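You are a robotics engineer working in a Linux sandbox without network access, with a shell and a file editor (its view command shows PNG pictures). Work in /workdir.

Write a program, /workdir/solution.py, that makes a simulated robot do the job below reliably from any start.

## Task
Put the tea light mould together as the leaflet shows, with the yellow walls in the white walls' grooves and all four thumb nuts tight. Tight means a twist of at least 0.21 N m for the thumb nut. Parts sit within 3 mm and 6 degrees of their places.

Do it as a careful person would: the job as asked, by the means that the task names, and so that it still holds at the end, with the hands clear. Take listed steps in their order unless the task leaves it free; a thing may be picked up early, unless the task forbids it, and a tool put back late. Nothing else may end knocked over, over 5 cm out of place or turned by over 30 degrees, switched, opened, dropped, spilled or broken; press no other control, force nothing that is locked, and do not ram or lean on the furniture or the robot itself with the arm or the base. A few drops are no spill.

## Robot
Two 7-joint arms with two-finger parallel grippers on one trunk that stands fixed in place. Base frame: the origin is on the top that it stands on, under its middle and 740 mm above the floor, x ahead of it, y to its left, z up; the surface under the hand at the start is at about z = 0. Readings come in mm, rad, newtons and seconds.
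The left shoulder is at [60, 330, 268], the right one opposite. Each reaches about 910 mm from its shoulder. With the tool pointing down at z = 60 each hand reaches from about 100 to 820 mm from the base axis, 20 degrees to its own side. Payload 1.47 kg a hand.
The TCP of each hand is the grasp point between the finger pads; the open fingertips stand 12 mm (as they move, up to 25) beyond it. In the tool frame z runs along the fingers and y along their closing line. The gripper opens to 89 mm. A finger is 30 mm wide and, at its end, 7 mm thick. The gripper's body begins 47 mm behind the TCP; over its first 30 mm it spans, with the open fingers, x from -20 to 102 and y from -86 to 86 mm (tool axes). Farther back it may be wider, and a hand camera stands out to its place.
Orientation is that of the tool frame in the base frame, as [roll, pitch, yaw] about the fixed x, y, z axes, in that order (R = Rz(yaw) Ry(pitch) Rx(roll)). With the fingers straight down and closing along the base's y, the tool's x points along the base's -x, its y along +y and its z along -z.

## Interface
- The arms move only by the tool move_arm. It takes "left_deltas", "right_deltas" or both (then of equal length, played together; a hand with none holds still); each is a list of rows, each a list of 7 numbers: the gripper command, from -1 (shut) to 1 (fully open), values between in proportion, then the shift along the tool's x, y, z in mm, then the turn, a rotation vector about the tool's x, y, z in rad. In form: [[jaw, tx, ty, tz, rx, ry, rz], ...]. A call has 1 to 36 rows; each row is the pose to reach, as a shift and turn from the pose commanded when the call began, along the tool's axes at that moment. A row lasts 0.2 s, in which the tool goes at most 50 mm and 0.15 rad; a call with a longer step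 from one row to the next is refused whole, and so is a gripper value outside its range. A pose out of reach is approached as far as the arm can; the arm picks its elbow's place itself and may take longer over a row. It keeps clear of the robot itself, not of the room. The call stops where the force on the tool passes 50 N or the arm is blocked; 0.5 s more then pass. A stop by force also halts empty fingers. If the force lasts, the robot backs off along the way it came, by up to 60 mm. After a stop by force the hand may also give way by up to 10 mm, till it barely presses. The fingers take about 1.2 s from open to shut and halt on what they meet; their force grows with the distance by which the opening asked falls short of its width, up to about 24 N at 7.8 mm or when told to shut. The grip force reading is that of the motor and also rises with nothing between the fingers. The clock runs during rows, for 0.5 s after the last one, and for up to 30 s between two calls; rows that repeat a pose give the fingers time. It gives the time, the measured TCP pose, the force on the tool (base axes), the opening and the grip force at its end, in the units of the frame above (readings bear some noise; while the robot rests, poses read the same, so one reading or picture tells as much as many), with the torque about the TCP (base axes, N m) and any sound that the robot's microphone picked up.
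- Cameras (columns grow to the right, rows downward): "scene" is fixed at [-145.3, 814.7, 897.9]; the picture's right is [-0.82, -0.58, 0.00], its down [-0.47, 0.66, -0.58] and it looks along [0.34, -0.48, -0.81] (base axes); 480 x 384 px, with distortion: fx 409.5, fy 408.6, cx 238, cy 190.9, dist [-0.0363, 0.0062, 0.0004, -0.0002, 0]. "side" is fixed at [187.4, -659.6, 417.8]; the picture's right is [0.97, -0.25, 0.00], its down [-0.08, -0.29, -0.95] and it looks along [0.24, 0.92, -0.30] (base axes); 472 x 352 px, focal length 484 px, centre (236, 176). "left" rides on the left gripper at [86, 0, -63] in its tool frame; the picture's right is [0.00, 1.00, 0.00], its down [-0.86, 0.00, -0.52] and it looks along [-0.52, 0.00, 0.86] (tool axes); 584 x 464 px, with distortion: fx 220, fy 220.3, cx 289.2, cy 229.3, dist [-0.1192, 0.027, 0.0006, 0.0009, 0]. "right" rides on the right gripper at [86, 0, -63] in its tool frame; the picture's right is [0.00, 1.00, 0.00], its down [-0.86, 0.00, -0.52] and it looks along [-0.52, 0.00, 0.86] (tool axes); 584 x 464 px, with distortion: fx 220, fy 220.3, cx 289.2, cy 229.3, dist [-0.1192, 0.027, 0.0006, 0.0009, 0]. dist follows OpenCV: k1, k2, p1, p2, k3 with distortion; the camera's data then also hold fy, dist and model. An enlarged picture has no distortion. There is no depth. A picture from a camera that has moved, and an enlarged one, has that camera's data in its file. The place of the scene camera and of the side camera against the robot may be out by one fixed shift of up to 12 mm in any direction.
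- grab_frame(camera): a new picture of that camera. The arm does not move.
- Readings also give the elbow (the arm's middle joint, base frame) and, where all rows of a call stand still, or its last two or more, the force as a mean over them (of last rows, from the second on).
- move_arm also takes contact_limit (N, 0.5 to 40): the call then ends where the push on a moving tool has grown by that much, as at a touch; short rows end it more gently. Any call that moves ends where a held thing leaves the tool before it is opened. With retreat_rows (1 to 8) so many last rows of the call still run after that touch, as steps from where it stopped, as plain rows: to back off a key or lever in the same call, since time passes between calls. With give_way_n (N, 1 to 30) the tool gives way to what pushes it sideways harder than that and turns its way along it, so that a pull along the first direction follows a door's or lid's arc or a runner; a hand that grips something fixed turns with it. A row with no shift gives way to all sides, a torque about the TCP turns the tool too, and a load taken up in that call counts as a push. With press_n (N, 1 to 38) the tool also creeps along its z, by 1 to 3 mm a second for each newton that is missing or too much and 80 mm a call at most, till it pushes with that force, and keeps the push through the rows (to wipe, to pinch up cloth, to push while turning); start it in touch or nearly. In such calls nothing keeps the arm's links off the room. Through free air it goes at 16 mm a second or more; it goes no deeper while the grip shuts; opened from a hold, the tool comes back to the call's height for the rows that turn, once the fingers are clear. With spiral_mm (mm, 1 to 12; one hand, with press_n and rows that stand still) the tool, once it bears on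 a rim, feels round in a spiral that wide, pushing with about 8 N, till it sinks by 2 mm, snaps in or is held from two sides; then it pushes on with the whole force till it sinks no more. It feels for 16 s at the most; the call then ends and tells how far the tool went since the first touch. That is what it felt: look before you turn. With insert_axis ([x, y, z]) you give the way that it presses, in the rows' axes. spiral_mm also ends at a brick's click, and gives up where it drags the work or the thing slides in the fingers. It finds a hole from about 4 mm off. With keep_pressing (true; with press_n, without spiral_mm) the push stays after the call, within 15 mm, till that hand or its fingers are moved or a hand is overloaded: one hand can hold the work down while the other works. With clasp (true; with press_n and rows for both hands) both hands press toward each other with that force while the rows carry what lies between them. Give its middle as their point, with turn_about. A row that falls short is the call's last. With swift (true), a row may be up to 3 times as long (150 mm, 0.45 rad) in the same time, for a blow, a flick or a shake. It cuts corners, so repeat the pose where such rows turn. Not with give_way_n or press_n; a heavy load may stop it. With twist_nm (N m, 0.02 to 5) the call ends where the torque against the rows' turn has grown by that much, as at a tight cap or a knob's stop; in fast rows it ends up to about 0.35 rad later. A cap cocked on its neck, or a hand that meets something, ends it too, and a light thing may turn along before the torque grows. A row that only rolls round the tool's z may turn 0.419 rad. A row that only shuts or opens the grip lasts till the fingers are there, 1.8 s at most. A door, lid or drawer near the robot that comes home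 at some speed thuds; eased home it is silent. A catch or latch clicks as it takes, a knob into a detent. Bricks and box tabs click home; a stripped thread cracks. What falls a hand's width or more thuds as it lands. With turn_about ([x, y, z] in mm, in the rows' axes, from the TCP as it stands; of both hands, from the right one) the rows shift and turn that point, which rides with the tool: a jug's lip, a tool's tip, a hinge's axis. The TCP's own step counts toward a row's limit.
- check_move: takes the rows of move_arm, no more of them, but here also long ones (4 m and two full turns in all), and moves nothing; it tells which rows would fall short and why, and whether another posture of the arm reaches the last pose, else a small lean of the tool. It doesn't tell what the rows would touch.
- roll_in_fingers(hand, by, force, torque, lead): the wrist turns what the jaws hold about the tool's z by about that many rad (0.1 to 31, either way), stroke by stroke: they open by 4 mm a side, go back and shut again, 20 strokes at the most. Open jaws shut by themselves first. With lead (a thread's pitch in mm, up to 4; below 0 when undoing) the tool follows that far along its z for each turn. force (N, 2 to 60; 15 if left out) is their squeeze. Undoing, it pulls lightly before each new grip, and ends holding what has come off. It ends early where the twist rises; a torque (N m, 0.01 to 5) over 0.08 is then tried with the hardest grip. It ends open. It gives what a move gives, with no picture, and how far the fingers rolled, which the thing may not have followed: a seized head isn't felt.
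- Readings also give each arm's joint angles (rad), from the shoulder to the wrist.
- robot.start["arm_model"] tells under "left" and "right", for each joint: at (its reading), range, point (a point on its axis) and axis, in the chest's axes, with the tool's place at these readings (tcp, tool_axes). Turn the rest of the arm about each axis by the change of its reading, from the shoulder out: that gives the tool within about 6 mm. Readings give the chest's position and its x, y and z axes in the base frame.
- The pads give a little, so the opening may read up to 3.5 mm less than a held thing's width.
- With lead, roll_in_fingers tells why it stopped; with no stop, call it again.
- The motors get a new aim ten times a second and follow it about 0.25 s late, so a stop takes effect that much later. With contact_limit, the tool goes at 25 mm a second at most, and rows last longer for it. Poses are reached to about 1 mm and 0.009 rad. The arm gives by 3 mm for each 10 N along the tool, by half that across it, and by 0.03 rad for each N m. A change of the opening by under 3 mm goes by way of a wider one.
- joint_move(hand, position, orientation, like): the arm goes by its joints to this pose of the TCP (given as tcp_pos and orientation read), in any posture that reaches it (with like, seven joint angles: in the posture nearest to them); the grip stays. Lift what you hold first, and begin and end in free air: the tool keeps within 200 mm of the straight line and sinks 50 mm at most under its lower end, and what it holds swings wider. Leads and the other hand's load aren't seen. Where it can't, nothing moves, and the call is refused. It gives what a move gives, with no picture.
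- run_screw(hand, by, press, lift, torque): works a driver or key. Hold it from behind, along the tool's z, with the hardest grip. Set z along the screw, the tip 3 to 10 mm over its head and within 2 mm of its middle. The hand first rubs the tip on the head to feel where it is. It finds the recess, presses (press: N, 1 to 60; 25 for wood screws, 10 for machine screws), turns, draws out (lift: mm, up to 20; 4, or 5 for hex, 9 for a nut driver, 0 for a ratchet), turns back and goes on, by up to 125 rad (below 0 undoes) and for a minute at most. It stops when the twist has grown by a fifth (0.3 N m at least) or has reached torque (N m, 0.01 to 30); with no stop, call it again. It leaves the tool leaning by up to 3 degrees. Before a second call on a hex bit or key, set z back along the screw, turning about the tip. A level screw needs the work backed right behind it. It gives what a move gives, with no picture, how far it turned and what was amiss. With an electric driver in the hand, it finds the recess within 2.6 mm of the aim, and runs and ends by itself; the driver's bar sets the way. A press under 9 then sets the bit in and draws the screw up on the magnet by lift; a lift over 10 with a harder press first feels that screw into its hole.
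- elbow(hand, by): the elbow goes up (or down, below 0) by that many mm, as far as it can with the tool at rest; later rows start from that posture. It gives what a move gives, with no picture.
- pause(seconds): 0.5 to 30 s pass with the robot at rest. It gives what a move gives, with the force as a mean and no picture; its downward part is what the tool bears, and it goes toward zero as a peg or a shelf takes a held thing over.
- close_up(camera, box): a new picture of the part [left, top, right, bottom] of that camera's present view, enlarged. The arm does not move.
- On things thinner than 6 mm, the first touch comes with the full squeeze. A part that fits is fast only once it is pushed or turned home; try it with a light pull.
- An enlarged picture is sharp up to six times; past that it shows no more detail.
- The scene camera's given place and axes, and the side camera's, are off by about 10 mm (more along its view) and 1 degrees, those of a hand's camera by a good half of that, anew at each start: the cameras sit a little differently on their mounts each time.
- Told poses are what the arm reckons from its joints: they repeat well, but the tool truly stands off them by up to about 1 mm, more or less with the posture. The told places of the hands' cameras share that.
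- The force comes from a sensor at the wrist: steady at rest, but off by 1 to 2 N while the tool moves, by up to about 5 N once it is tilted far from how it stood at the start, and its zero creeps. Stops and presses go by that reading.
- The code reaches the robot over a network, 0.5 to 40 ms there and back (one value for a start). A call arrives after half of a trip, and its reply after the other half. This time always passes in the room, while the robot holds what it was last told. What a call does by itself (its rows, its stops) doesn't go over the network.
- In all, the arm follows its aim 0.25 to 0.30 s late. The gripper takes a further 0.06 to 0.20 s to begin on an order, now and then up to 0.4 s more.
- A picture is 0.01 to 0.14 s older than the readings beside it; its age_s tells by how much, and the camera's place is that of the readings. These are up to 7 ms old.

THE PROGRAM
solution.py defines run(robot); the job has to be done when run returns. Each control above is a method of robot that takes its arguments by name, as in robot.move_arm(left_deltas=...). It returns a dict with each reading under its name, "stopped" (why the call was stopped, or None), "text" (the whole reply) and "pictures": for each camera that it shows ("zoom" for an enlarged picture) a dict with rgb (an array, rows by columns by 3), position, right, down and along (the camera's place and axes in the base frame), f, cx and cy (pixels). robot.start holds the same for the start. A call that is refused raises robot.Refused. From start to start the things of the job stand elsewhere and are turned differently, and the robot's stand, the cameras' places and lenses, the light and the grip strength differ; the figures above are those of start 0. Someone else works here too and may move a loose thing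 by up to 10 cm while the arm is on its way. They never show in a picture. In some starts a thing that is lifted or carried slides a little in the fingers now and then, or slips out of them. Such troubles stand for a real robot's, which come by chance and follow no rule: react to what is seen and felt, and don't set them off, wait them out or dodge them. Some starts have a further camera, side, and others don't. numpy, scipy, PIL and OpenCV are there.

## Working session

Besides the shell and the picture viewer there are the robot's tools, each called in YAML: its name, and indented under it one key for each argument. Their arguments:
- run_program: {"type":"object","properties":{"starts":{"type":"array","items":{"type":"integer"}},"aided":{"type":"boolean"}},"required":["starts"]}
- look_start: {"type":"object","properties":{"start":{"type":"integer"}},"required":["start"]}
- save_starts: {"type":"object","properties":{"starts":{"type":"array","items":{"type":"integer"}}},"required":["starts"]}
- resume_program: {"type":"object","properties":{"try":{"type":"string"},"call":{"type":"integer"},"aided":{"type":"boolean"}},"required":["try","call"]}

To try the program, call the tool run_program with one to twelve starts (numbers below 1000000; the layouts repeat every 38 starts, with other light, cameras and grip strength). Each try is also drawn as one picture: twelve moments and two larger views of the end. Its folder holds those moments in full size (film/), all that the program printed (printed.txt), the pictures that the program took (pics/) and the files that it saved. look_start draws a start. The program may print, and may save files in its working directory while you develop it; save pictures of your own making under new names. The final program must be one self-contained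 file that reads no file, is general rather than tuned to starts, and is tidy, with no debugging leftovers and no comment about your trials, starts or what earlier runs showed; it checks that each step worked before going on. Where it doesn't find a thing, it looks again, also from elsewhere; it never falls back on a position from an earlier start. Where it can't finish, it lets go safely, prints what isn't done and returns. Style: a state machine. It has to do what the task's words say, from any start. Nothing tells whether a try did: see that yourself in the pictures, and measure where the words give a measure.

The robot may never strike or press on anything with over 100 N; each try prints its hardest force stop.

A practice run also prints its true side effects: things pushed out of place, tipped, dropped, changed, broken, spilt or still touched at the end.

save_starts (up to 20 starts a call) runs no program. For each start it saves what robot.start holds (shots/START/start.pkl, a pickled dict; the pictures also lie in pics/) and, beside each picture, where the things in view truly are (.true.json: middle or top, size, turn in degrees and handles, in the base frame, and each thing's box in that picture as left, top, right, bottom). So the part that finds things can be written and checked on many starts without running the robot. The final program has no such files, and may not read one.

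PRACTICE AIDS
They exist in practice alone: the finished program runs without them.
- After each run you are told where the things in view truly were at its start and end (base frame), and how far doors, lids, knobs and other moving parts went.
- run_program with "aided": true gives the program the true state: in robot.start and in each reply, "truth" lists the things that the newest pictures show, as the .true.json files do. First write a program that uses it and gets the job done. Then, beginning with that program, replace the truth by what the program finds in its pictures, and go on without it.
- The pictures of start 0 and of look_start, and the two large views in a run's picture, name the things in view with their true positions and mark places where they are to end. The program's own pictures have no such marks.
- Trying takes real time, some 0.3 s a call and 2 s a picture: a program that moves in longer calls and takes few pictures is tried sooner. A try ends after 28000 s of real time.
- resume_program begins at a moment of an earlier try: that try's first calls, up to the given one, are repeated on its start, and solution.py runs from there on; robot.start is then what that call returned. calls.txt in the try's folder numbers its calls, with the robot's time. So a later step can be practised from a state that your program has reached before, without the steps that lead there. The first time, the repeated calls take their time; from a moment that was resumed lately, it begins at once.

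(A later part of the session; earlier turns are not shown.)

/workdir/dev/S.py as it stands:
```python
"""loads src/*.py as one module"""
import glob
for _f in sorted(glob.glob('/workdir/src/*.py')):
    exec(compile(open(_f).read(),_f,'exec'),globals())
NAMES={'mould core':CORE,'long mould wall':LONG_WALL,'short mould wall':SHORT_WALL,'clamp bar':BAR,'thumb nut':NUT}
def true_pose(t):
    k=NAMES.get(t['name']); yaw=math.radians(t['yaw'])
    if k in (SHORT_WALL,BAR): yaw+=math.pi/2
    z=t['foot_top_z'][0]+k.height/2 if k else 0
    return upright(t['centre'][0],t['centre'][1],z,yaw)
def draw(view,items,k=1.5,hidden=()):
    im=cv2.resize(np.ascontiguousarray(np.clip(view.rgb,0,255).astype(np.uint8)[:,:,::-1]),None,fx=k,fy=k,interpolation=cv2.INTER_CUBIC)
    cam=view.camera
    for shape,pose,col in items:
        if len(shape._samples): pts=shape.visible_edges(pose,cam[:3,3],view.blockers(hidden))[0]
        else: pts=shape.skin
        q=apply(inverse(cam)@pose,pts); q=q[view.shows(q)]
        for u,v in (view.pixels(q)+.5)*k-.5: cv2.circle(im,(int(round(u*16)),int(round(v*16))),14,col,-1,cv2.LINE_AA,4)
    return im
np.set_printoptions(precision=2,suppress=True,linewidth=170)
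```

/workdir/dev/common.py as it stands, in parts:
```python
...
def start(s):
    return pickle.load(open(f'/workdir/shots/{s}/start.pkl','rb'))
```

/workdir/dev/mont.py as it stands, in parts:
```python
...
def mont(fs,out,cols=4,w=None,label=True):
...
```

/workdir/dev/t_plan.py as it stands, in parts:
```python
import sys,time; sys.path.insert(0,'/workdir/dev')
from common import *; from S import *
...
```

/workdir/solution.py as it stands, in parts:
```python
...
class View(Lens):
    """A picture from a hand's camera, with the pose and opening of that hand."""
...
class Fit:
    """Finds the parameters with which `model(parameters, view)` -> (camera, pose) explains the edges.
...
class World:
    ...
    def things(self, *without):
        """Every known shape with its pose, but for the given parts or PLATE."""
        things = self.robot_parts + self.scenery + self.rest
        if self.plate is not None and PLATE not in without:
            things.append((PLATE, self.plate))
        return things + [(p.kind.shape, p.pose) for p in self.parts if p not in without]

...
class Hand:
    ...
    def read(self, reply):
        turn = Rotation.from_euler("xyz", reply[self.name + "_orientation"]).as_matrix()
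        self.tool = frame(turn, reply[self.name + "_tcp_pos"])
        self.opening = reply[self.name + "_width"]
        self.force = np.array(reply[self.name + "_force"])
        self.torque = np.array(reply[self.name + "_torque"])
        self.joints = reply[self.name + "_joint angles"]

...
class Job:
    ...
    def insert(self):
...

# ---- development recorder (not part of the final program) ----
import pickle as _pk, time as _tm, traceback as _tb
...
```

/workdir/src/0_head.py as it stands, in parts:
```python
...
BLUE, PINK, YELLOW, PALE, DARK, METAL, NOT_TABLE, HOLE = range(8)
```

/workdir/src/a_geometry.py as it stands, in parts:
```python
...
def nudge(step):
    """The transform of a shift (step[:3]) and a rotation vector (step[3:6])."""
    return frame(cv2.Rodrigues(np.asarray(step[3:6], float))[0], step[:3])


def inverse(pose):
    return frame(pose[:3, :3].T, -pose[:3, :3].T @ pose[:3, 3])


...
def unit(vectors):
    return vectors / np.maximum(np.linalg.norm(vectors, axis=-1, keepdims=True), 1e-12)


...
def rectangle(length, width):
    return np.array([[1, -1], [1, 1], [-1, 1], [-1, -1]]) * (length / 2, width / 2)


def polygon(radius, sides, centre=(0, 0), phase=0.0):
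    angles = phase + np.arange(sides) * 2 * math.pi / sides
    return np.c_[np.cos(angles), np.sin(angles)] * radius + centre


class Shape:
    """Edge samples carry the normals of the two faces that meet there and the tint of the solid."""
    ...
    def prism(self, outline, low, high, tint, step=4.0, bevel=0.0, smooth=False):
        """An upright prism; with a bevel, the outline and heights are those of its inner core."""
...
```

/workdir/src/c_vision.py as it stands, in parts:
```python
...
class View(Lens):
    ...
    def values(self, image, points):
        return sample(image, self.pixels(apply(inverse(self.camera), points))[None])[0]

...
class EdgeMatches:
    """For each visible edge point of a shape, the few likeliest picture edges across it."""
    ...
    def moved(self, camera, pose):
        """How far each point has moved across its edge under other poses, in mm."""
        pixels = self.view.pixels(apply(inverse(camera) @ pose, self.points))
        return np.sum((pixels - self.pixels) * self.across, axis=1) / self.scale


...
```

```bash
cd /workdir && cat > dev/replay.py <<'E'
"""Replays a recorded run offline: python3 dev/replay.py RUN ; or import and use play()."""
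import sys,pickle,glob; sys.path.insert(0,'/workdir/dev')
import numpy as np, cv2
def folder(r): return glob.glob(f'/workdir/runs/{int(r):03d}_*')[0]
def load(r):
    out=[]; f=open(folder(r.split(':')[0])+'/rec.pkl' if ':' not in r else glob.glob(f"/workdir/runs/{int(r.split(':')[0]):03d}_start{r.split(':')[1]}")[0]+'/rec.pkl','rb')
    while True:
        try: out.append(pickle.load(f))
        except EOFError: return out
def decode(rep):
    if isinstance(rep,dict) and rep.get('pictures'):
        rep=dict(rep,pictures={k:dict(p,rgb=cv2.imdecode(p['rgb'],1)) for k,p in rep['pictures'].items()})
    return rep
class End(BaseException): pass
class Player:
    class Refused(Exception): pass
    def __init__(s,calls): s.calls=calls; s.start=decode(calls[0][2]); s.n=0; s.truth=s.start.get('truth')
    def __getattr__(s,name):
        def call(**kw):
            if name=='check_move' and (s.n+1>=len(s.calls) or s.calls[s.n+1][0]!=name): return {'text':'ok'}
            s.n+=1
            while s.n<len(s.calls) and s.calls[s.n][0]=='check_move'!=name: s.n+=1
            if s.n>=len(s.calls) or s.calls[s.n][0]!=name: raise End(f'call {s.n}: {name}')
            rep=s.calls[s.n][2]
            if isinstance(rep,str): raise s.Refused(rep)
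            if rep.get('truth'): s.truth=rep['truth']
            return decode(rep)
        return call
def listing(calls,a=0,b=9999):
    for i,(n,kw,rep) in enumerate(calls):
        if not a<=i<=b or n=='start': continue
        h=kw.get('hand') or kw.get('camera') or ('left' if 'left_deltas' in kw else 'right' if 'right_deltas' in kw else last); last=h
        rows=kw.get(h+'_deltas'); o={k:v for k,v in kw.items() if 'deltas' not in k and k not in('box','hand','camera')}
        if isinstance(rep,str): print(i,n,'REFUSED',rep); continue
        if n=='check_move':
            if 'fall short' in rep['text']: print(i,n,rep['text'][:200])
            continue
        if 't' not in rep or h+'_tcp_pos' not in rep: print(i,n); continue
        print(i,n[:5],h[0],len(rows) if rows else '',o or '',f"t{rep['t']:.0f}",rep[h+'_tcp_pos'],'w',rep[h+'_width'],'F',rep[h+'_force'],'T',rep[h+'_torque'],rep['stopped'] or '')
if __name__=='__main__':
    last='left'
    listing(load(sys.argv[1]),*map(int,sys.argv[2:]))
E
sed -i 's/^def listing(calls,a=0,b=9999):/def listing(calls,a=0,b=9999):\n    last="left"/' dev/replay.py
cat > dev/views.py <<'E'
"""Draws the program's model over each picture of a run: views.py RUN first last [cols width]"""
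import sys,os; sys.path.insert(0,'/workdir/dev')
import replay; from mont import mont
import S; from S import *
run=sys.argv[1]
if os.environ.get('OWN'):
    num,st=run.split(':'); import glob
    src=open(glob.glob(f'/workdir/runs/{int(num):03d}_start{st}/solution.py')[0]).read(); exec(src[:src.index('# ---- development')],S.__dict__); from S import *
calls=replay.load(run); a,b=int(sys.argv[2]),int(sys.argv[3])
P=replay.Player(calls); job=Job(P); pending=[]; ims=[]
def flush():
    while pending:
        n,v=pending.pop(0)
        im=draw(v,[(sh,p,(0,0,255)) for sh,p in job.world.things() if len(sh._samples)],1.5,job.world.things() if False else ())
        cv2.putText(im,str(n),(5,25),0,.9,(255,255,0),2); ims.append(im)
vi=View.__init__
def init(s,*x):
    vi(s,*x)
    if a<=P.n<=b: pending.append((P.n,s))
View.__init__=init
fo=Hand.follow
def follow(s,*x,**k):
    flush()
    if P.n>b: raise replay.End('done')
    return fo(s,*x,**k)
Hand.follow=follow
fi=Fit.__init__
def finit(s,views,shape,model,spread,reach,*x,**k):
    fi(s,views,shape,model,spread,reach,*x,**k)
    if a<=P.n<=b and os.environ.get('FITS'):
        nm=[n for n,q in globals().items() if q is shape or getattr(q,'shape',None) is shape]
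        print(P.n,nm[0] if nm else '?',reach,f'sup {s.support:.2f} score {s.score:.2f} n {s.count}',s.parameters[:3],1000*s.parameters[3:6],s.parameters[6:] if len(s.parameters)>6 else '')
Fit.__init__=finit
try: job.run()
except replay.End as e: print('end',e)
flush()
cols=int(sys.argv[4]) if len(sys.argv)>4 else 3
if ims: mont(ims[:cols*4],'/workdir/tmp/a.png',cols,int(sys.argv[5]) if len(sys.argv)>5 else 600)
E
python3 dev/replay.py 9:0; FITS=1 python3 dev/views.py 9:0 0 50 3 600 | tail -32
```

```text
1 move_ l 1  t1 [371.5, 525.9, 380.4] w 88.8 F [-0.1, -0.1, -0.2] T [0.02, -0.02, -0.01] 
2 move_ r 3  t2 [390.3, 28.9, 380.5] w 88.8 F [0.2, 0.1, 0.0] T [-0.01, 0.04, 0.0] 
4 move_ r 33  t9 [190.4, -620.4, 380.7] w 88.8 F [0.1, 0.1, 0.0] T [-0.01, 0.02, 0.01] 
6 move_ l 25  t15 [300.5, 559.4, 380.4] w 88.8 F [0.0, 0.0, 0.0] T [0.02, 0.0, 0.01] 
7 pause l  {'seconds': 0.5} t16 [300.5, 559.4, 380.2] w 88.8 F [0.0, 0.1, 0.0] T [0.01, 0.01, 0.0] 
8 grab_frame
10 move_ l 8  t18 [299.4, 310.2, 380.5] w 88.8 F [-0.2, 0.2, 0.1] T [-0.02, -0.02, -0.01] 
11 pause l  {'seconds': 0.5} t19 [299.5, 310.2, 380.0] w 88.8 F [-0.1, 0.0, 0.2] T [0.01, -0.01, 0.01] 
12 grab_frame
14 move_ l 8  t21 [299.4, 59.1, 380.6] w 88.8 F [-0.2, 0.2, 0.2] T [-0.02, -0.02, -0.01] 
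15 pause l  {'seconds': 0.5} t22 [299.5, 59.5, 380.4] w 88.8 F [0.0, 0.0, 0.1] T [0.01, 0.0, 0.0] 
16 grab_frame
18 move_ l 8  t24 [299.8, -189.6, 380.6] w 88.8 F [-0.2, -0.1, 0.2] T [0.02, -0.02, 0.01] 
19 pause l  {'seconds': 0.5} t25 [299.5, -189.5, 380.6] w 88.8 F [-0.3, 0.0, 0.2] T [0.0, -0.02, 0.0] 
20 grab_frame
22 move_ l 17  t32 [307.2, 296.4, 175.4] w 88.8 F [-0.2, -0.1, 0.2] T [0.02, -0.04, 0.01] 
23 pause l  {'seconds': 0.5} t32 [307.2, 296.1, 175.6] w 88.8 F [-0.2, 0.0, -0.1] T [0.01, -0.04, 0.01] 
24 close_up
26 move_ l 13  t36 [307.4, 295.9, 174.9] w 88.8 F [-0.3, 0.2, 0.0] T [-0.03, -0.04, 0.01] 
27 pause l  {'seconds': 0.5} t37 [307.5, 295.9, 175.1] w 88.8 F [-0.2, 0.3, -0.2] T [-0.03, -0.03, 0.0] 
28 close_up
30 move_ l 13  t40 [307.5, 296.1, 174.9] w 88.8 F [-0.2, 0.2, 0.1] T [-0.02, -0.03, 0.0] 
31 pause l  {'seconds': 0.5} t41 [307.6, 296.1, 175.1] w 88.8 F [-0.2, 0.1, 0.0] T [-0.01, -0.03, 0.0] 
32 close_up
34 move_ l 13  t44 [307.7, 295.9, 175.6] w 88.8 F [-0.1, 0.1, -0.1] T [-0.01, -0.01, 0.01] 
35 pause l  {'seconds': 0.5} t45 [307.7, 295.9, 175.6] w 88.8 F [-0.2, 0.2, -0.1] T [-0.02, -0.03, 0.01] 
36 close_up
39 move_ l 19  t63 [339.9, 247.4, 299.6] w 56.0 F [-0.2, 0.0, -0.3] T [0.01, -0.02, 0.01] 
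41 move_ l 15  t66 [572.9, 3.9, 120.8] w 56.0 F [-0.1, 0.0, -0.2] T [-0.01, -0.01, 0.01] 
42 pause l  {'seconds': 0.5} t68 [572.8, 4.2, 121.0] w 56.0 F [-0.1, 0.1, -0.2] T [-0.01, -0.01, 0.01] 
43 grab_frame
44 move_ l 3  t69 [573.0, 7.2, 72.7] w 56.0 F [0.0, 0.0, 0.0] T [0.0, 0.0, 0.01] 
45 move_ l 11 {'contact_limit': 6} t71 [573.7, 7.3, 26.6] w 56.0 F [-0.2, 0.0, -0.2] T [0.01, -0.03, 0.0] 
46 move_ l 1  t73 [573.5, 6.9, 27.0] w 0.0 F [-0.1, 0.1, -0.2] T [-0.01, -0.01, 0.01] 
36 CLOCK 20 sup 0.62 score 0.35 n 39 [ -4.38 -11.65   0.02] [0.08 0.01 0.09] 
36 CORE 6 sup 0.95 score 0.63 n 58 [ 1.62 -1.04 -0.84] [ 0.01 -0.07 -2.92] 
36 CORE 6 sup 0.93 score 0.57 n 61 [ 0.48  0.61 -0.58] [ 0.01 -0.01 -3.85] 
36 LONG_WALL 6 sup 1.00 score 0.74 n 348 [-0.23  3.07 -2.43] [ 1.15 -0.06  8.  ] 
36 LONG_WALL 6 sup 0.98 score 0.77 n 335 [-2.4   0.91 -2.02] [ 0.4  -0.03 -9.03] 
36 LONG_WALL 6 sup 0.32 score 0.24 n 178 [ 8.46 -0.49  0.03] [ 0.33  0.23 -5.44] 
36 LONG_WALL 6 sup 0.66 score 0.41 n 295 [ 4.65 -0.9  -0.48] [  0.03   0.14 -23.74] 
36 LONG_WALL 6 sup 0.47 score 0.23 n 376 [4.74 1.13 0.01] [-0.03  0.32  7.23] 
36 LONG_WALL 6 sup 0.66 score 0.35 n 200 [ 4.13 -0.74 -0.89] [ -0.01  -0.   -18.86] 
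36 SHORT_WALL 6 sup 1.00 score 0.67 n 176 [-2.66 -1.07 -0.16] [0.08 1.02 2.9 ] 
36 SHORT_WALL 6 sup 0.95 score 0.69 n 176 [-0.33  0.31 -0.07] [ 0.11 -0.23 15.65] 
36 SHORT_WALL 6 sup 0.47 score 0.22 n 88 [-5.01  2.02 -0.09] [ 0.02 -0.09 -3.18] 
36 SHORT_WALL 6 sup 0.48 score 0.32 n 176 [ 3.06 -2.47 -0.02] [-0.01 -0.04 59.  ] 
36 SHORT_WALL 6 sup 0.87 score 0.58 n 176 [-7.18 -2.19  0.17] [   0.02   -0.04 -219.1 ] 
36 BAR 6 sup 1.00 score 0.71 n 264 [-0.38 -0.02 -1.1 ] [ -0.07  -0.1  -19.96] 
36 BAR 6 sup 0.97 score 0.72 n 264 [-0.22 -0.14 -1.11] [  0.    -0.08 -19.28] 
36 BAR 6 sup 0.99 score 0.51 n 90 [ 2.58 -7.5   0.38] [-0.03  0.   -6.48] 
36 BAR 6 sup 1.00 score 0.50 n 87 [ 3.4   5.69 -0.28] [-0.01 -0.03 -0.75] 
36 BAR 6 sup 0.63 score 0.33 n 264 [-1.26 -1.52  0.47] [ 0.1  -0.06 43.49] 
36 BAR 6 sup 0.87 score 0.46 n 47 [4.12 0.37 0.05] [ 0.03 -0.   -1.32] 
36 NUT 6 sup 1.00 score 0.75 n 124 [ 0.95 -0.34 -0.82] [ 0.01 -0.07  0.95] 
36 NUT 6 sup 0.96 score 0.70 n 124 [ 1.95  0.16 -0.51] [ 0.04 -0.04  0.56] 
36 NUT 6 sup 0.99 score 0.71 n 124 [ 0.5   0.08 -0.35] [ 0.04 -0.08  1.37] 
36 NUT 6 sup 0.93 score 0.62 n 111 [-2.62  1.15 -0.58] [ 0.   -0.   -0.48] 
36 NUT 6 sup 0.42 score 0.27 n 62 [-0.13  3.51 -0.14] [-0.01 -0.02 -0.12] 
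36 NUT 6 sup 0.55 score 0.27 n 60 [1.52 0.42 0.15] [-0.02 -0.   -0.59] 
36 NUT 6 sup 0.83 score 0.46 n 35 [-12.38  -3.14   0.75] [ 0.02 -0.02  0.05] 
36 NUT 6 sup 0.27 score 0.16 n 109 [1.15 2.58 0.22] [-0.   -0.01 -0.16] 
43 CORE 9 sup 1.00 score 0.80 n 35 [-0.63  1.99 -0.67] [ 0.   -0.06  5.  ] 
43 NUT 9 sup 0.90 score 0.54 n 62 [-0.98  1.74 -0.12] [0.07 0.02 0.48] 
43 NUT 9 sup 0.87 score 0.60 n 62 [ 1.31  0.01 -0.39] [-0.05 -0.06 -0.02] 
Setback in grasp: the fingers closed to 0 mm on the mould core
```

View /workdir/tmp/a.png

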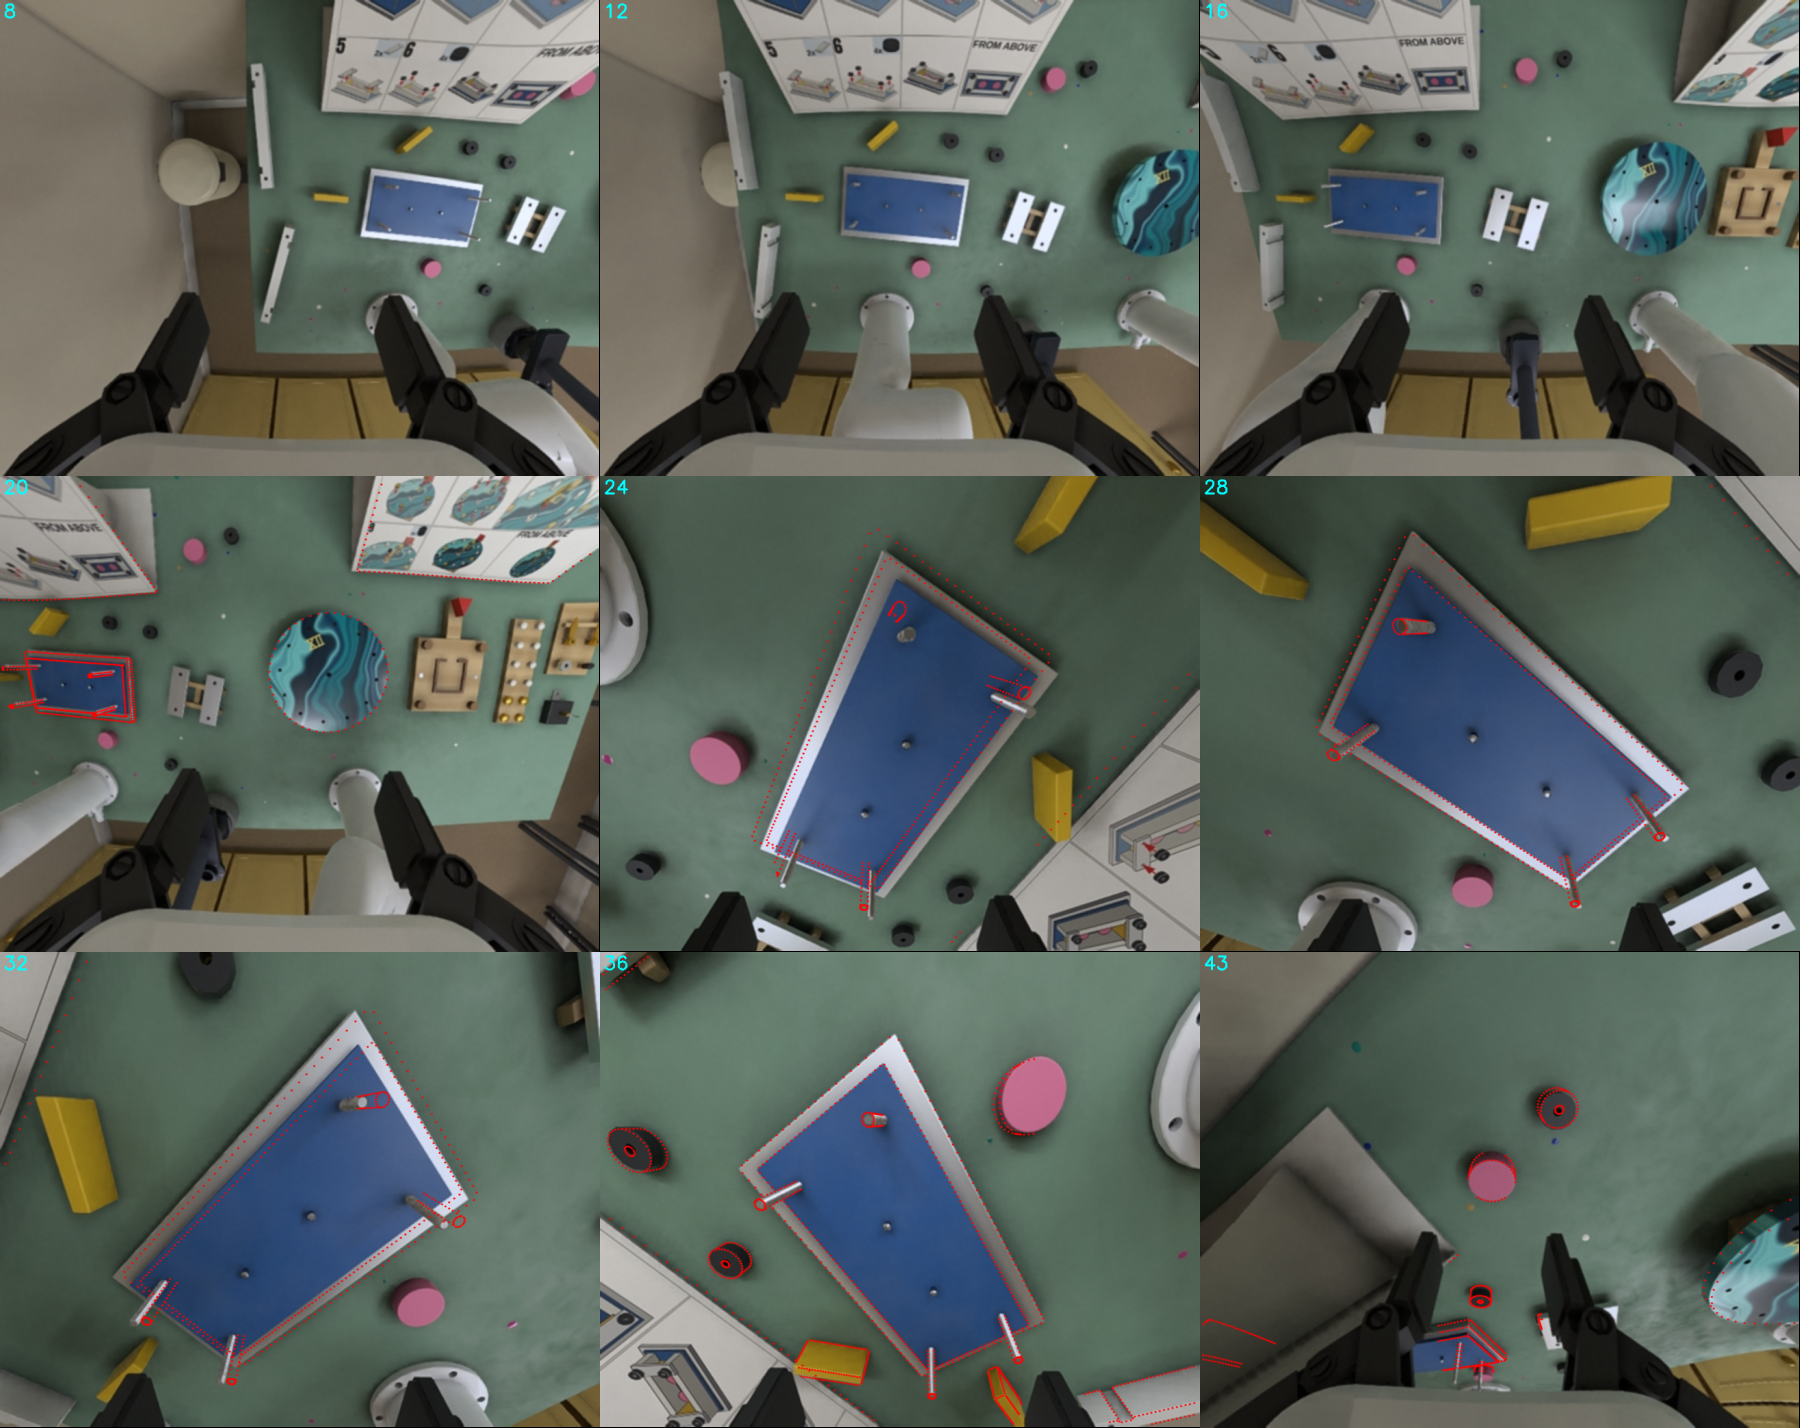

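```bash
cd /workdir && python3 dev/replay.py 9:3 40 | cut -c1-150 | tail -62; FITS=1 python3 dev/views.py 9:20 50 140 4 480 | grep -E "PLATE|^(10|11|12)[0-9] " | tail -32
```

```text
51 move_ l 6  t75 [329.3, 213.5, 60.0] w 39.7 F [0.6, -0.5, 0.5] T [0.07, 0.1, -0.01] 
52 pause l  {'seconds': 0.5} t76 [329.3, 213.5, 60.3] w 39.7 F [0.3, -0.2, 0.3] T [0.02, 0.06, 0.0] 
53 close_up
54 move_ l 1  t77 [329.2, 213.4, 58.2] w 39.7 F [0.1, -0.2, 0.4] T [0.03, 0.01, -0.01] 
55 move_ l 9 {'contact_limit': 6} t80 [329.9, 213.2, 47.3] w 39.7 F [0.6, -0.1, 0.7] T [0.05, 0.07, -0.01] stopped in row 9 (left hand): the force on 
56 move_ l 1  t81 [329.9, 213.2, 47.2] w 56.1 F [0.3, -0.3, 0.3] T [0.04, 0.05, 0.0] 
57 move_ l 5  t83 [329.6, 212.5, 77.7] w 56.1 F [0.3, 0.3, 0.5] T [-0.05, 0.04, -0.01] 
58 move_ l 3  t84 [329.8, 212.5, 135.3] w 56.1 F [0.3, -0.5, 0.2] T [0.08, 0.05, 0.0] 
61 move_ l 14  t88 [46.0, 102.2, 121.1] w 56.1 F [0.2, -0.2, 0.6] T [0.02, 0.04, -0.01] 
62 pause l  {'seconds': 0.5} t89 [46.2, 102.3, 121.1] w 56.1 F [0.1, -0.2, 0.4] T [0.02, 0.03, -0.01] 
63 grab_frame
64 move_ l 3  t91 [46.2, 98.6, 72.7] w 56.1 F [0.2, 0.0, 0.0] T [-0.01, 0.03, -0.01] 
65 move_ l 11 {'contact_limit': 6} t94 [45.7, 98.4, 27.6] w 56.1 F [0.2, -0.1, 0.3] T [0.01, 0.04, 0.0] 
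66 move_ l 1  t96 [45.8, 98.7, 27.9] w 39.7 F [0.0, -0.2, 0.1] T [0.01, 0.02, 0.0] 
67 move_ l 7  t98 [45.8, 99.1, 133.0] w 39.7 F [0.1, -0.3, -0.3] T [0.04, 0.02, 0.0] 
69 move_ l 11  t101 [386.9, 249.0, 133.9] w 39.7 F [0.1, 0.3, 0.3] T [-0.06, 0.01, 0.0] 
70 pause l  {'seconds': 0.5} t102 [386.9, 249.1, 133.7] w 39.7 F [0.0, -0.1, 0.2] T [0.02, 0.01, 0.0] 
71 close_up
72 move_ l 1  t102 [386.8, 249.0, 133.5] w 39.7 F [0.1, 0.0, 0.0] T [-0.01, 0.02, -0.01] 
73 move_ l 6  t104 [387.4, 249.7, 61.0] w 39.7 F [-0.1, 0.2, 0.1] T [-0.04, -0.02, -0.01] 
74 pause l  {'seconds': 0.5} t105 [387.3, 249.6, 61.3] w 39.7 F [0.2, 0.3, 0.0] T [-0.06, 0.03, -0.01] 
75 close_up
76 move_ l 1  t106 [387.4, 248.6, 58.9] w 39.7 F [0.3, -0.1, -0.2] T [0.01, 0.05, -0.01] 
77 move_ l 9 {'contact_limit': 6} t109 [387.3, 249.0, 48.3] w 39.7 F [-0.2, -0.4, 0.8] T [0.05, 0.0, 0.0] stopped in row 9 (left hand): the force on t
78 move_ l 1  t110 [387.3, 249.0, 48.2] w 56.5 F [0.0, -0.4, 0.2] T [0.06, 0.0, 0.0] 
79 move_ l 5  t111 [386.6, 249.2, 77.9] w 56.5 F [-0.1, 0.0, 0.1] T [0.0, -0.01, -0.01] 
80 move_ l 3  t113 [387.4, 249.2, 134.9] w 56.5 F [0.0, 0.0, 0.1] T [-0.01, -0.01, 0.01] 
83 move_ l 6  t115 [358.0, 388.3, 139.7] w 36.3 F [0.2, -0.1, 0.0] T [0.0, 0.04, 0.0] 
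84 pause l  {'seconds': 0.5} t116 [358.1, 388.0, 139.6] w 36.3 F [0.0, -0.1, 0.1] T [0.01, 0.01, 0.0] 
85 grab_frame
86 move_ l 3  t117 [358.8, 388.3, 91.3] w 36.3 F [0.3, -0.1, 0.4] T [0.01, 0.04, 0.0] 
87 move_ l 11 {'contact_limit': 6} t120 [358.9, 388.4, 46.4] w 36.3 F [0.1, -0.1, 0.4] T [0.0, 0.02, -0.02] 
88 move_ l 1  t121 [358.9, 388.4, 46.3] w 19.9 F [0.1, -0.1, 0.1] T [0.02, 0.02, 0.0] 
89 move_ l 7  t123 [359.2, 388.2, 151.8] w 19.9 F [0.6, 0.1, -1.4] T [-0.02, 0.09, -0.01] 
91 move_ l 7  t125 [377.4, 198.4, 151.1] w 19.9 F [0.5, 0.0, -1.1] T [-0.02, 0.06, -0.01] 
92 pause l  {'seconds': 0.5} t126 [377.2, 198.4, 150.6] w 19.9 F [0.4, 0.0, -1.7] T [-0.01, 0.07, 0.0] 
93 close_up
94 move_ l 1  t127 [377.9, 198.7, 152.0] w 19.9 F [0.2, -0.2, -1.5] T [0.04, 0.04, 0.0] 
95 move_ l 3  t128 [378.3, 198.4, 130.2] w 19.9 F [-0.2, 0.0, -1.4] T [-0.02, -0.02, -0.01] 
96 pause l  {'seconds': 0.5} t130 [378.4, 198.2, 130.7] w 19.9 F [0.1, -0.1, -1.4] T [0.01, 0.02, -0.02] 
97 close_up
98 move_ l 1  t130 [378.2, 198.6, 126.8] w 19.9 F [0.4, 0.1, -1.4] T [-0.02, 0.05, 0.0] 
99 move_ l 23 {'contact_limit': 6} t136 [378.2, 198.4, 66.1] w 19.9 F [0.1, 0.1, -0.9] T [-0.04, -0.01, -0.01] stopped in row 23 (left hand): the forc
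100 move_ l 1  t137 [378.3, 198.4, 66.0] w 35.7 F [0.2, 0.0, 0.2] T [-0.01, 0.03, -0.01] 
101 move_ l 4  t138 [378.0, 198.8, 96.3] w 35.7 F [0.1, 0.3, 0.2] T [-0.04, 0.03, -0.02] 
102 move_ l 1  t139 [378.4, 198.7, 135.2] w 35.7 F [-0.1, 0.0, 0.3] T [-0.01, 0.02, -0.01] 
105 move_ l 9  t142 [264.6, 478.5, 140.1] w 35.7 F [0.3, -0.2, 0.2] T [0.01, 0.04, -0.01] 
106 pause l  {'seconds': 0.5} t142 [264.8, 478.4, 140.1] w 35.7 F [0.2, 0.0, 0.1] T [-0.01, 0.03, -0.01] 
107 grab_frame
108 move_ l 3  t144 [264.1, 477.2, 91.8] w 35.7 F [0.5, 0.1, -0.1] T [-0.02, 0.07, 0.0] 
109 move_ l 11 {'contact_limit': 6} t146 [263.6, 477.3, 46.2] w 35.7 F [-0.1, 0.0, 0.7] T [0.0, -0.01, -0.01] 
110 move_ l 1  t148 [263.6, 477.2, 46.2] w 19.9 F [0.3, -0.1, 0.2] T [0.02, -0.04, -0.01] 
111 move_ l 7  t150 [263.6, 477.2, 151.8] w 19.9 F [0.2, -0.2, -1.4] T [0.03, 0.03, -0.01] 
113 move_ l 24  t155 [338.8, 263.7, 151.7] w 19.9 F [0.0, 0.0, -1.5] T [-0.02, 0.02, 0.0] 
114 pause l  {'seconds': 0.5} t156 [338.8, 263.7, 152.0] w 19.9 F [0.1, 0.0, -1.4] T [0.0, 0.01, -0.01] 
115 close_up
116 move_ l 1  t157 [338.9, 264.8, 153.7] w 19.9 F [0.0, -0.1, -1.4] T [0.0, 0.0, -0.01] 
117 move_ l 3  t158 [337.9, 264.4, 131.8] w 19.9 F [0.1, -0.1, -1.6] T [0.01, 0.02, -0.01] 
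118 pause l  {'seconds': 0.5} t159 [338.1, 264.4, 132.0] w 19.9 F [0.3, -0.3, -1.4] T [0.04, 0.04, -0.01] 
119 close_up
120 move_ l 1  t160 [338.8, 263.3, 128.0] w 19.9 F [-0.1, -0.1, -1.1] T [0.01, -0.02, 0.0] 
121 move_ l 24 {'contact_limit': 6} t165 [338.9, 263.1, 68.8] w 19.9 F [-1.0, 0.2, 1.4] T [0.14, -0.21, 0.0] stopped in row 23 (left hand): the force 
53 PLATE 6 sup 0.94 score 0.89 n 226 [ 0.08 -0.21  0.13] [-1.12  0.77  0.62] 
79 PLATE 6 sup 0.98 score 0.87 n 302 [-0.63 -0.05 -0.05] [ 0.85  0.88 -0.76] 
83 PLATE 6 sup 0.99 score 0.88 n 248 [ 0.19 -0.12  0.02] [ 0.46  0.44 -0.53] 
101 LONG_WALL 3 sup 0.98 score 0.79 n 58 [-0.1  -0.02  0.83] [ -0.3  -12.61  -8.55] 
101 LONG_WALL 14 sup 0.70 score 0.62 n 57 [ 0.24  1.57 -6.96] [ 6.56 50.63  0.44] 
101 PLATE 6 sup 0.92 score 0.83 n 216 [0.12 0.69 0.27] [ 0.77 -0.1   1.98] 
105 LONG_WALL 3 sup 1.00 score 0.77 n 59 [0.01 0.05 0.27] [ 0.12 -2.85 -1.31] 
105 LONG_WALL 14 sup 0.73 score 0.58 n 67 [  2.28   2.45 -12.27] [ 9.84 28.92  1.32] 
105 PLATE 6 sup 0.93 score 0.86 n 206 [-0.28 -0.06 -0.28] [-0.32  0.22  0.32] 
115 LONG_WALL 9 sup 1.00 score 0.93 n 158 [-0.64  0.04  0.04] [ 0.04 -0.2   0.56] 
123 LONG_WALL 3 sup 0.98 score 0.93 n 60 [-0.11 -0.07  0.74] [ -0.46 -11.61  -8.73] 
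123 LONG_WALL 14 sup 0.98 score 0.93 n 60 [-0.04 -0.06  1.26] [ -0.51 -10.17  -9.26] 
123 PLATE 6 sup 0.96 score 0.68 n 56 [ 1.08 -0.47 -0.61] [ 0.74 -0.2  -4.1 ] 
127 LONG_WALL 3 sup 0.98 score 0.95 n 61 [0.01 0.1  0.22] [ 0.23 -1.38 -1.74] 
127 LONG_WALL 14 sup 0.98 score 0.95 n 61 [0.1  0.09 0.65] [ 0.42  3.81 -1.67] 
127 PLATE 6 sup 0.87 score 0.61 n 60 [ 0.21  0.04 -0.07] [ 0.4  -0.04 -1.73] 
```

View /workdir/tmp/a.png

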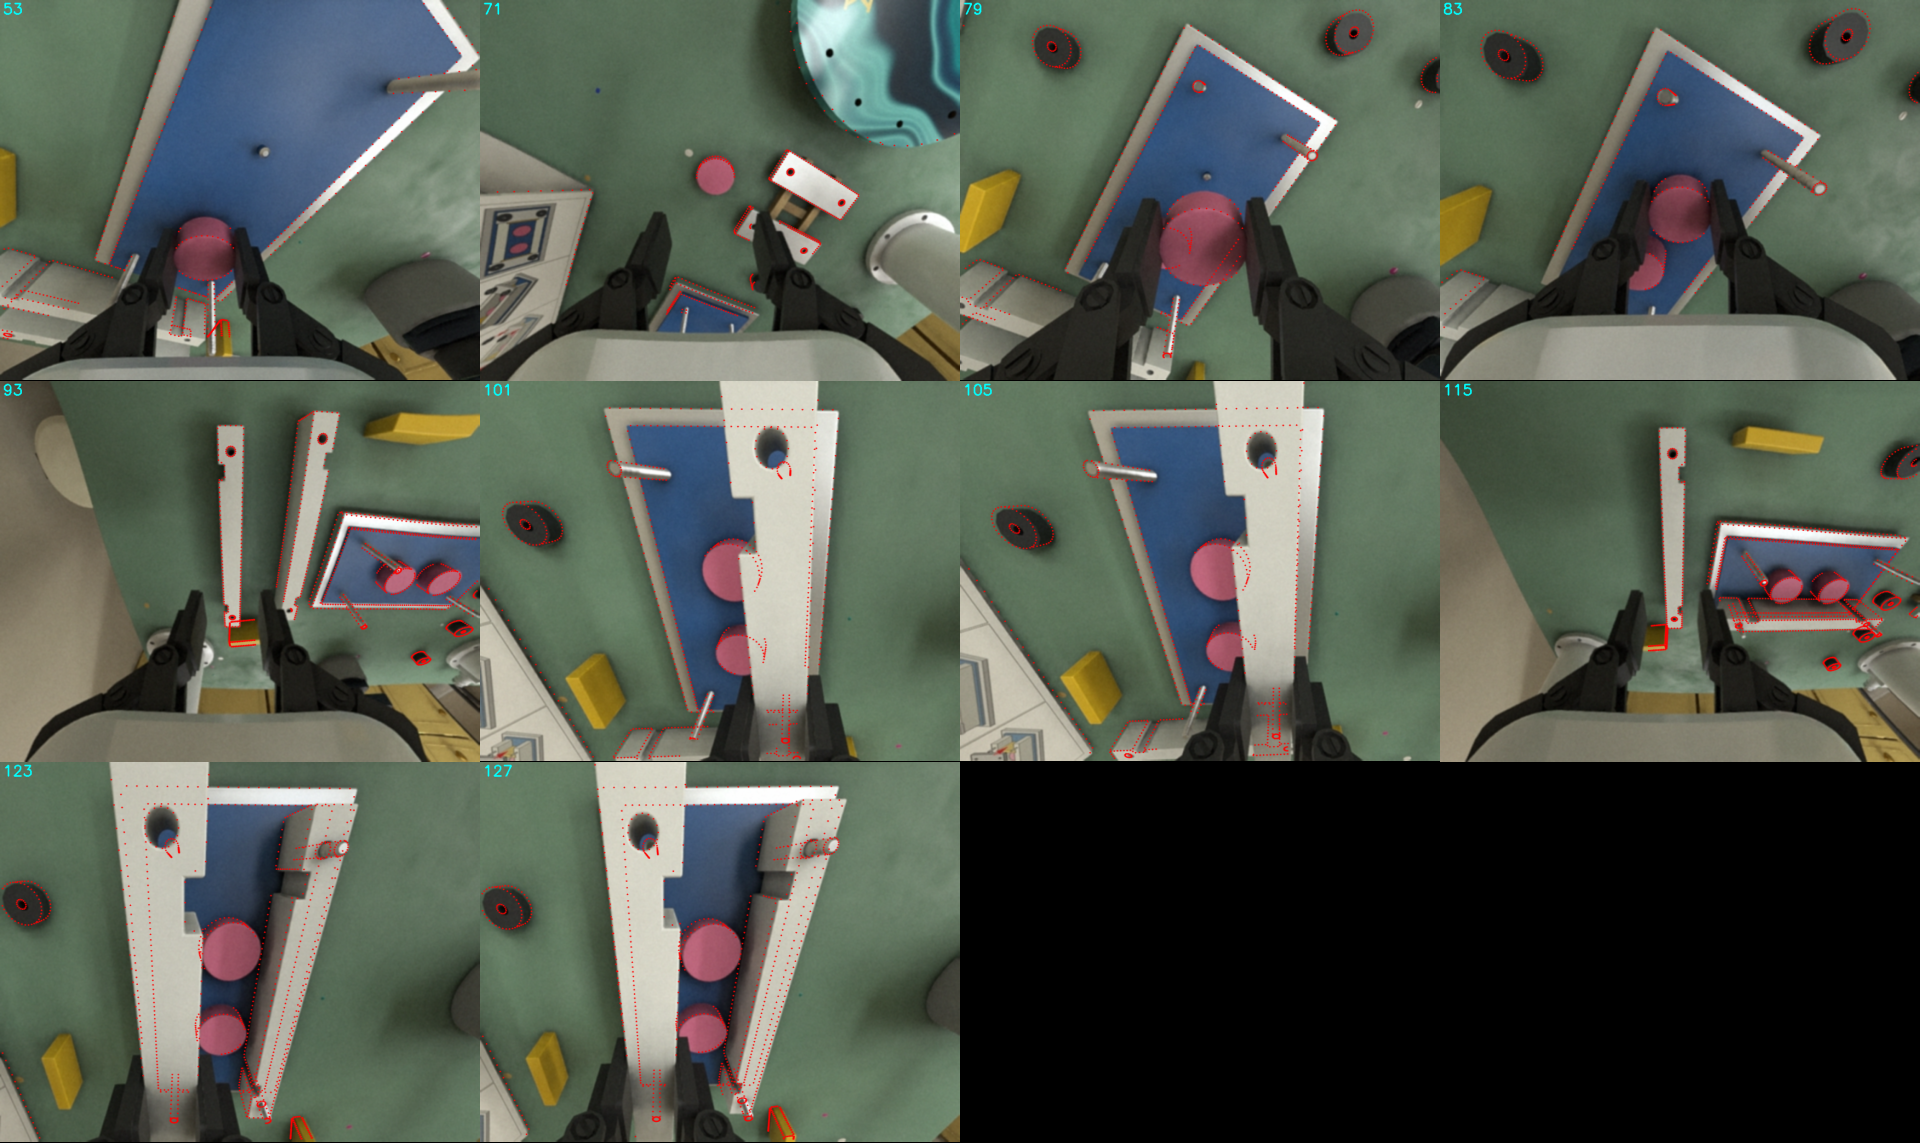

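```bash
cd /workdir && cat > dev/dimfit.py <<'E'
"""mean outward residual of edge groups after a joint mount/plate fit"""
import sys; sys.path.insert(0,'/workdir/dev')
import replay, S; from S import *
def plate(pt=12,mt=20,L=250,W=140,ml=232,mw=111.8,st=75.8,sx=92,sy=38,sr=3,pb=.8,mb=.5):
    sh=Shape().prism(rectangle(L-2*pb,W-2*pb),pb,pt-pb,METAL,6.0,bevel=pb)
    sh.prism(rectangle(ml-2*mb,mw-2*mb),pt+mb,mt-mb,BLUE,4.0,bevel=mb)
    for i,j in ((1,1),(1,-1),(-1,1),(-1,-1)): sh.prism(polygon(sr,20,(i*sx,j*sy)),mt,st,METAL,5.0,smooth=True)
    return sh
def views_of(run,a,b):
    calls=replay.load(run); P=replay.Player(calls); h=Hand(P,'left'); out=[]
    for i,(n,kw,rep) in enumerate(calls[:b+1]):
        if isinstance(rep,dict) and 'left_tcp_pos' in rep: h.read(rep)
        if i>=a and n in('close_up','grab_frame'): out.append(View(list(replay.decode(rep)['pictures'].values())[0],h))
    t=[t for t in calls[0][2]['truth'] if t['name']=='mould plate'][0]
    return h,out,true_pose(t)
if __name__=='__main__':
  sets=[views_of(r,21,37) for r in ('9:0','9:3','9:20')]
  base=dict(pt=12,mt=20,L=250,W=140,ml=232,mw=111.8,st=75.8,sx=92,sy=38,sr=3)
  keys=['pt','ml','mw','st','sx','sy','sr','mt']
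  for h,views,pl in sets:
    d=dict(base); mount=h.mount
    for it,(reach,sp) in enumerate(((12,1),(2,.5),(1.5,.5),(1.2,.5))):
        sh=plate(**d)
        model=lambda x,v:(v.tool@mount@nudge(x[:6]),pl@nudge(x[6:]))
        f=Fit(views,sh,model,sp*np.array([4,4,4,.008,.008,.008,3,3,.1,.001,.001,.02]),reach)
        mount=mount@nudge(f.parameters[:6]); pl=pl@nudge(f.parameters[6:])
        ms=[EdgeMatches(v,sh,v.tool@mount,pl,(),2.0,None) for v in views]
        J=[];R=[];Wt=[]
        for m in ms:
            p=m.points; stud=p[:,2]>d['mt']+.2; mat=(m.tints==BLUE); pla=~stud&~mat; cam=m.view.tool@mount
            def mv(dp):
                keep=m.points; m.points=keep+dp*.1; o=m.moved(cam,pl)*10; m.points=keep; return o
            z=np.zeros(len(p)); sg=np.sign(p); ctr=np.c_[sg[:,0]*d['sx'],sg[:,1]*d['sy']]; rad=unit(p[:,:2]-ctr)
            mid=(d['pt']+d['mt'])/2
            cols=[mv(np.c_[z,z,(pla&(p[:,2]>6))|(mat&(p[:,2]<mid))]),mv(np.c_[mat*sg[:,0]*(abs(p[:,0])>114)/2,z,z]),mv(np.c_[z,mat*sg[:,1]*(abs(p[:,1])>54)/2,z]),
                  mv(np.c_[z,z,p[:,2]>d['st']-.5]),mv(np.c_[stud*sg[:,0],z,z]),mv(np.c_[z,stud*sg[:,1],z]),mv(np.c_[stud[:,None]*rad,z]),mv(np.c_[z,z,mat&(p[:,2]>mid)])]
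            for k in range(6):
                e=np.zeros(6); e[k]=.1 if k<3 else .001
                cols.append(m.moved(cam@nudge(e),pl)*10)
            for k in (0,1,5):
                e=np.zeros(6); e[k]=.1 if k<3 else .001
                cols.append(m.moved(cam,pl@nudge(e))*10)
            sc=m.weights*np.exp(-.5*(m.offsets/.8)**2); b=sc.argmax(1); r=np.arange(len(b))
            J.append(np.array(cols).T); R.append(m.offsets[r,b]); Wt.append(sc[r,b])
        J=np.vstack(J);R=np.concatenate(R);Wt=np.concatenate(Wt)
        x=np.linalg.solve(J.T@(J*Wt[:,None])+.05*np.eye(J.shape[1]),J.T@(Wt*R))
        for k,v in zip(keys,x): d[k]+=v
    print({k:round(float(d[k]),2) for k in keys},round(f.score,3),np.sqrt(np.average((R-J@x)**2,weights=Wt)).round(3),(inverse(h.told_mount)@mount)[:3,3])
E
python3 dev/dimfit.py; python3 - <<'E'
import sys; sys.path.insert(0,'/workdir/dev')
import replay
c=replay.load('9:3')
print(c[121][2]['text'][:600])
for t in c[119][2]['truth']: print(t)
E
```

```text
{'pt': 13.31, 'ml': 232.41, 'mw': 112.23, 'st': 75.41, 'sx': 92.34, 'sy': 38.16, 'sr': 2.77, 'mt': 19.23} 0.834 0.267 [ 4.04 -5.56 -3.27]
{'pt': 6.18, 'ml': 232.14, 'mw': 112.1, 'st': 68.79, 'sx': 92.22, 'sy': 38.08, 'sr': 2.81, 'mt': 12.17} 0.755 0.288 [-2.51 -5.58  6.35]
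{'pt': 8.5, 'ml': 232.86, 'mw': 112.3, 'st': 70.51, 'sx': 92.32, 'sy': 38.09, 'sr': 2.88, 'mt': 13.86} 0.788 0.264 [ 3.58 -0.06  2.81]
t: 165.3
left_tcp_pos: [338.9, 263.1, 68.8]
left_orientation: [-3.141, 0.0, -2.599]
left_force: [-1.0, 0.2, 1.4]
left_torque: [0.14, -0.21, 0.0]
left_width: 19.9
left_gripper_force: 25.4
left_joint angles: [1.297, -0.675, -1.204, 2.815, -0.902, 0.841, -1.712]
left_elbow: [62.0, 506.0, 508.1]
right_tcp_pos: [188.8, -620.0, 379.2]
right_orientation: [-3.14, 0.002, -1.103]
right_force: [-0.5, 0.1, 0.0]
right_torque: [0.0, -0.08, 0.0]
right_width: 88.8
right_gripper_force: 0.1
right_joint angles: [-0.646, -0.567, -0.347, 2.086, -0.182, 1.597, 0.157]
right_elbow: [-43.1, -273.7, 542.0]
left joints 
{'name': 'mould plate', 'centre': [358.0, 232.0, 39.0], 'size': [250.0, 140.0, 77.0], 'yaw': 31.0, 'tilt': 0, 'foot_top_z': [0.0, 77.0]}
{'name': 'mould core', 'centre': [329.0, 214.0, 30.0], 'size': [40.0, 40.0, 19.0], 'yaw': -164.0, 'tilt': 0, 'foot_top_z': [20.0, 39.0]}
{'name': 'long mould wall', 'centre': [337.0, 264.0, 103.0], 'size': [220.0, 20.0, 40.0], 'yaw': -149.0, 'tilt': 1, 'foot_top_z': [80.0, 126.0]}
{'name': 'short mould wall', 'centre': [139.0, 198.0, 20.0], 'size': [12.0, 65.0, 40.0], 'yaw': 90.0, 'tilt': 0, 'foot_top_z': [0.0, 40.0]}
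{'name': 'clamp bar', 'centre': [280.0, -20.0, 16.0], 'size': [36.0, 104.0, 8.0], 'yaw': -89.0, 'tilt': 0, 'foot_top_z': [12.0, 20.0]}
{'name': 'mould core', 'centre': [387.0, 250.0, 30.0], 'size': [40.0, 40.0, 19.0], 'yaw': -70.0, 'tilt': 0, 'foot_top_z': [20.0, 39.0]}
{'name': 'long mould wall', 'centre': [378.0, 199.0, 40.0], 'size': [220.0, 20.0, 40.0], 'yaw': 32.0, 'tilt': 0, 'foot_top_z': [20.0, 60.0]}
{'name': 'short mould wall', 'centre': [545.0, 461.0, 20.0], 'size': [12.0, 65.0, 40.0], 'yaw': -105.0, 'tilt': 0, 'foot_top_z': [0.0, 40.0]}
{'name': 'clamp bar', 'centre': [282.0, -94.0, 16.0], 'size': [36.0, 104.0, 8.0], 'yaw': -89.0, 'tilt': 0, 'foot_top_z': [12.0, 20.0]}
{'name': 'thumb nut', 'centre': [465.0, -109.0, 8.0], 'size': [28.0, 28.0, 15.0], 'yaw': -97.0, 'tilt': 0, 'foot_top_z': [0.0, 15.0]}
{'name': 'thumb nut', 'centre': [433.0, 33.0, 8.0], 'size': [28.0, 28.0, 15.0], 'yaw': 158.0, 'tilt': 0, 'foot_top_z': [0.0, 15.0]}
{'name': 'thumb nut', 'centre': [445.0, -40.0, 8.0], 'size': [28.0, 28.0, 15.0], 'yaw': 167.0, 'tilt': 0, 'foot_top_z': [0.0, 15.0]}
{'name': 'thumb nut', 'centre': [390.0, -110.0, 8.0], 'size': [28.0, 28.0, 15.0], 'yaw': -158.0, 'tilt': 0, 'foot_top_z': [0.0, 15.0]}
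{'name': 'mould leaflet', 'centre': [622.0, 158.0, 133.0], 'size': [420.0, 193.0, 265.0], 'yaw': -87.0, 'tilt': 0, 'foot_top_z': [0.0, 265.0]}
{'name': 'clamp bar rest', 'centre': [281.0, -57.0, 6.0], 'size': [120.0, 54.0, 12.0], 'yaw': -89.0, 'tilt': 0, 'foot_top_z': [0.0, 12.0]}
```

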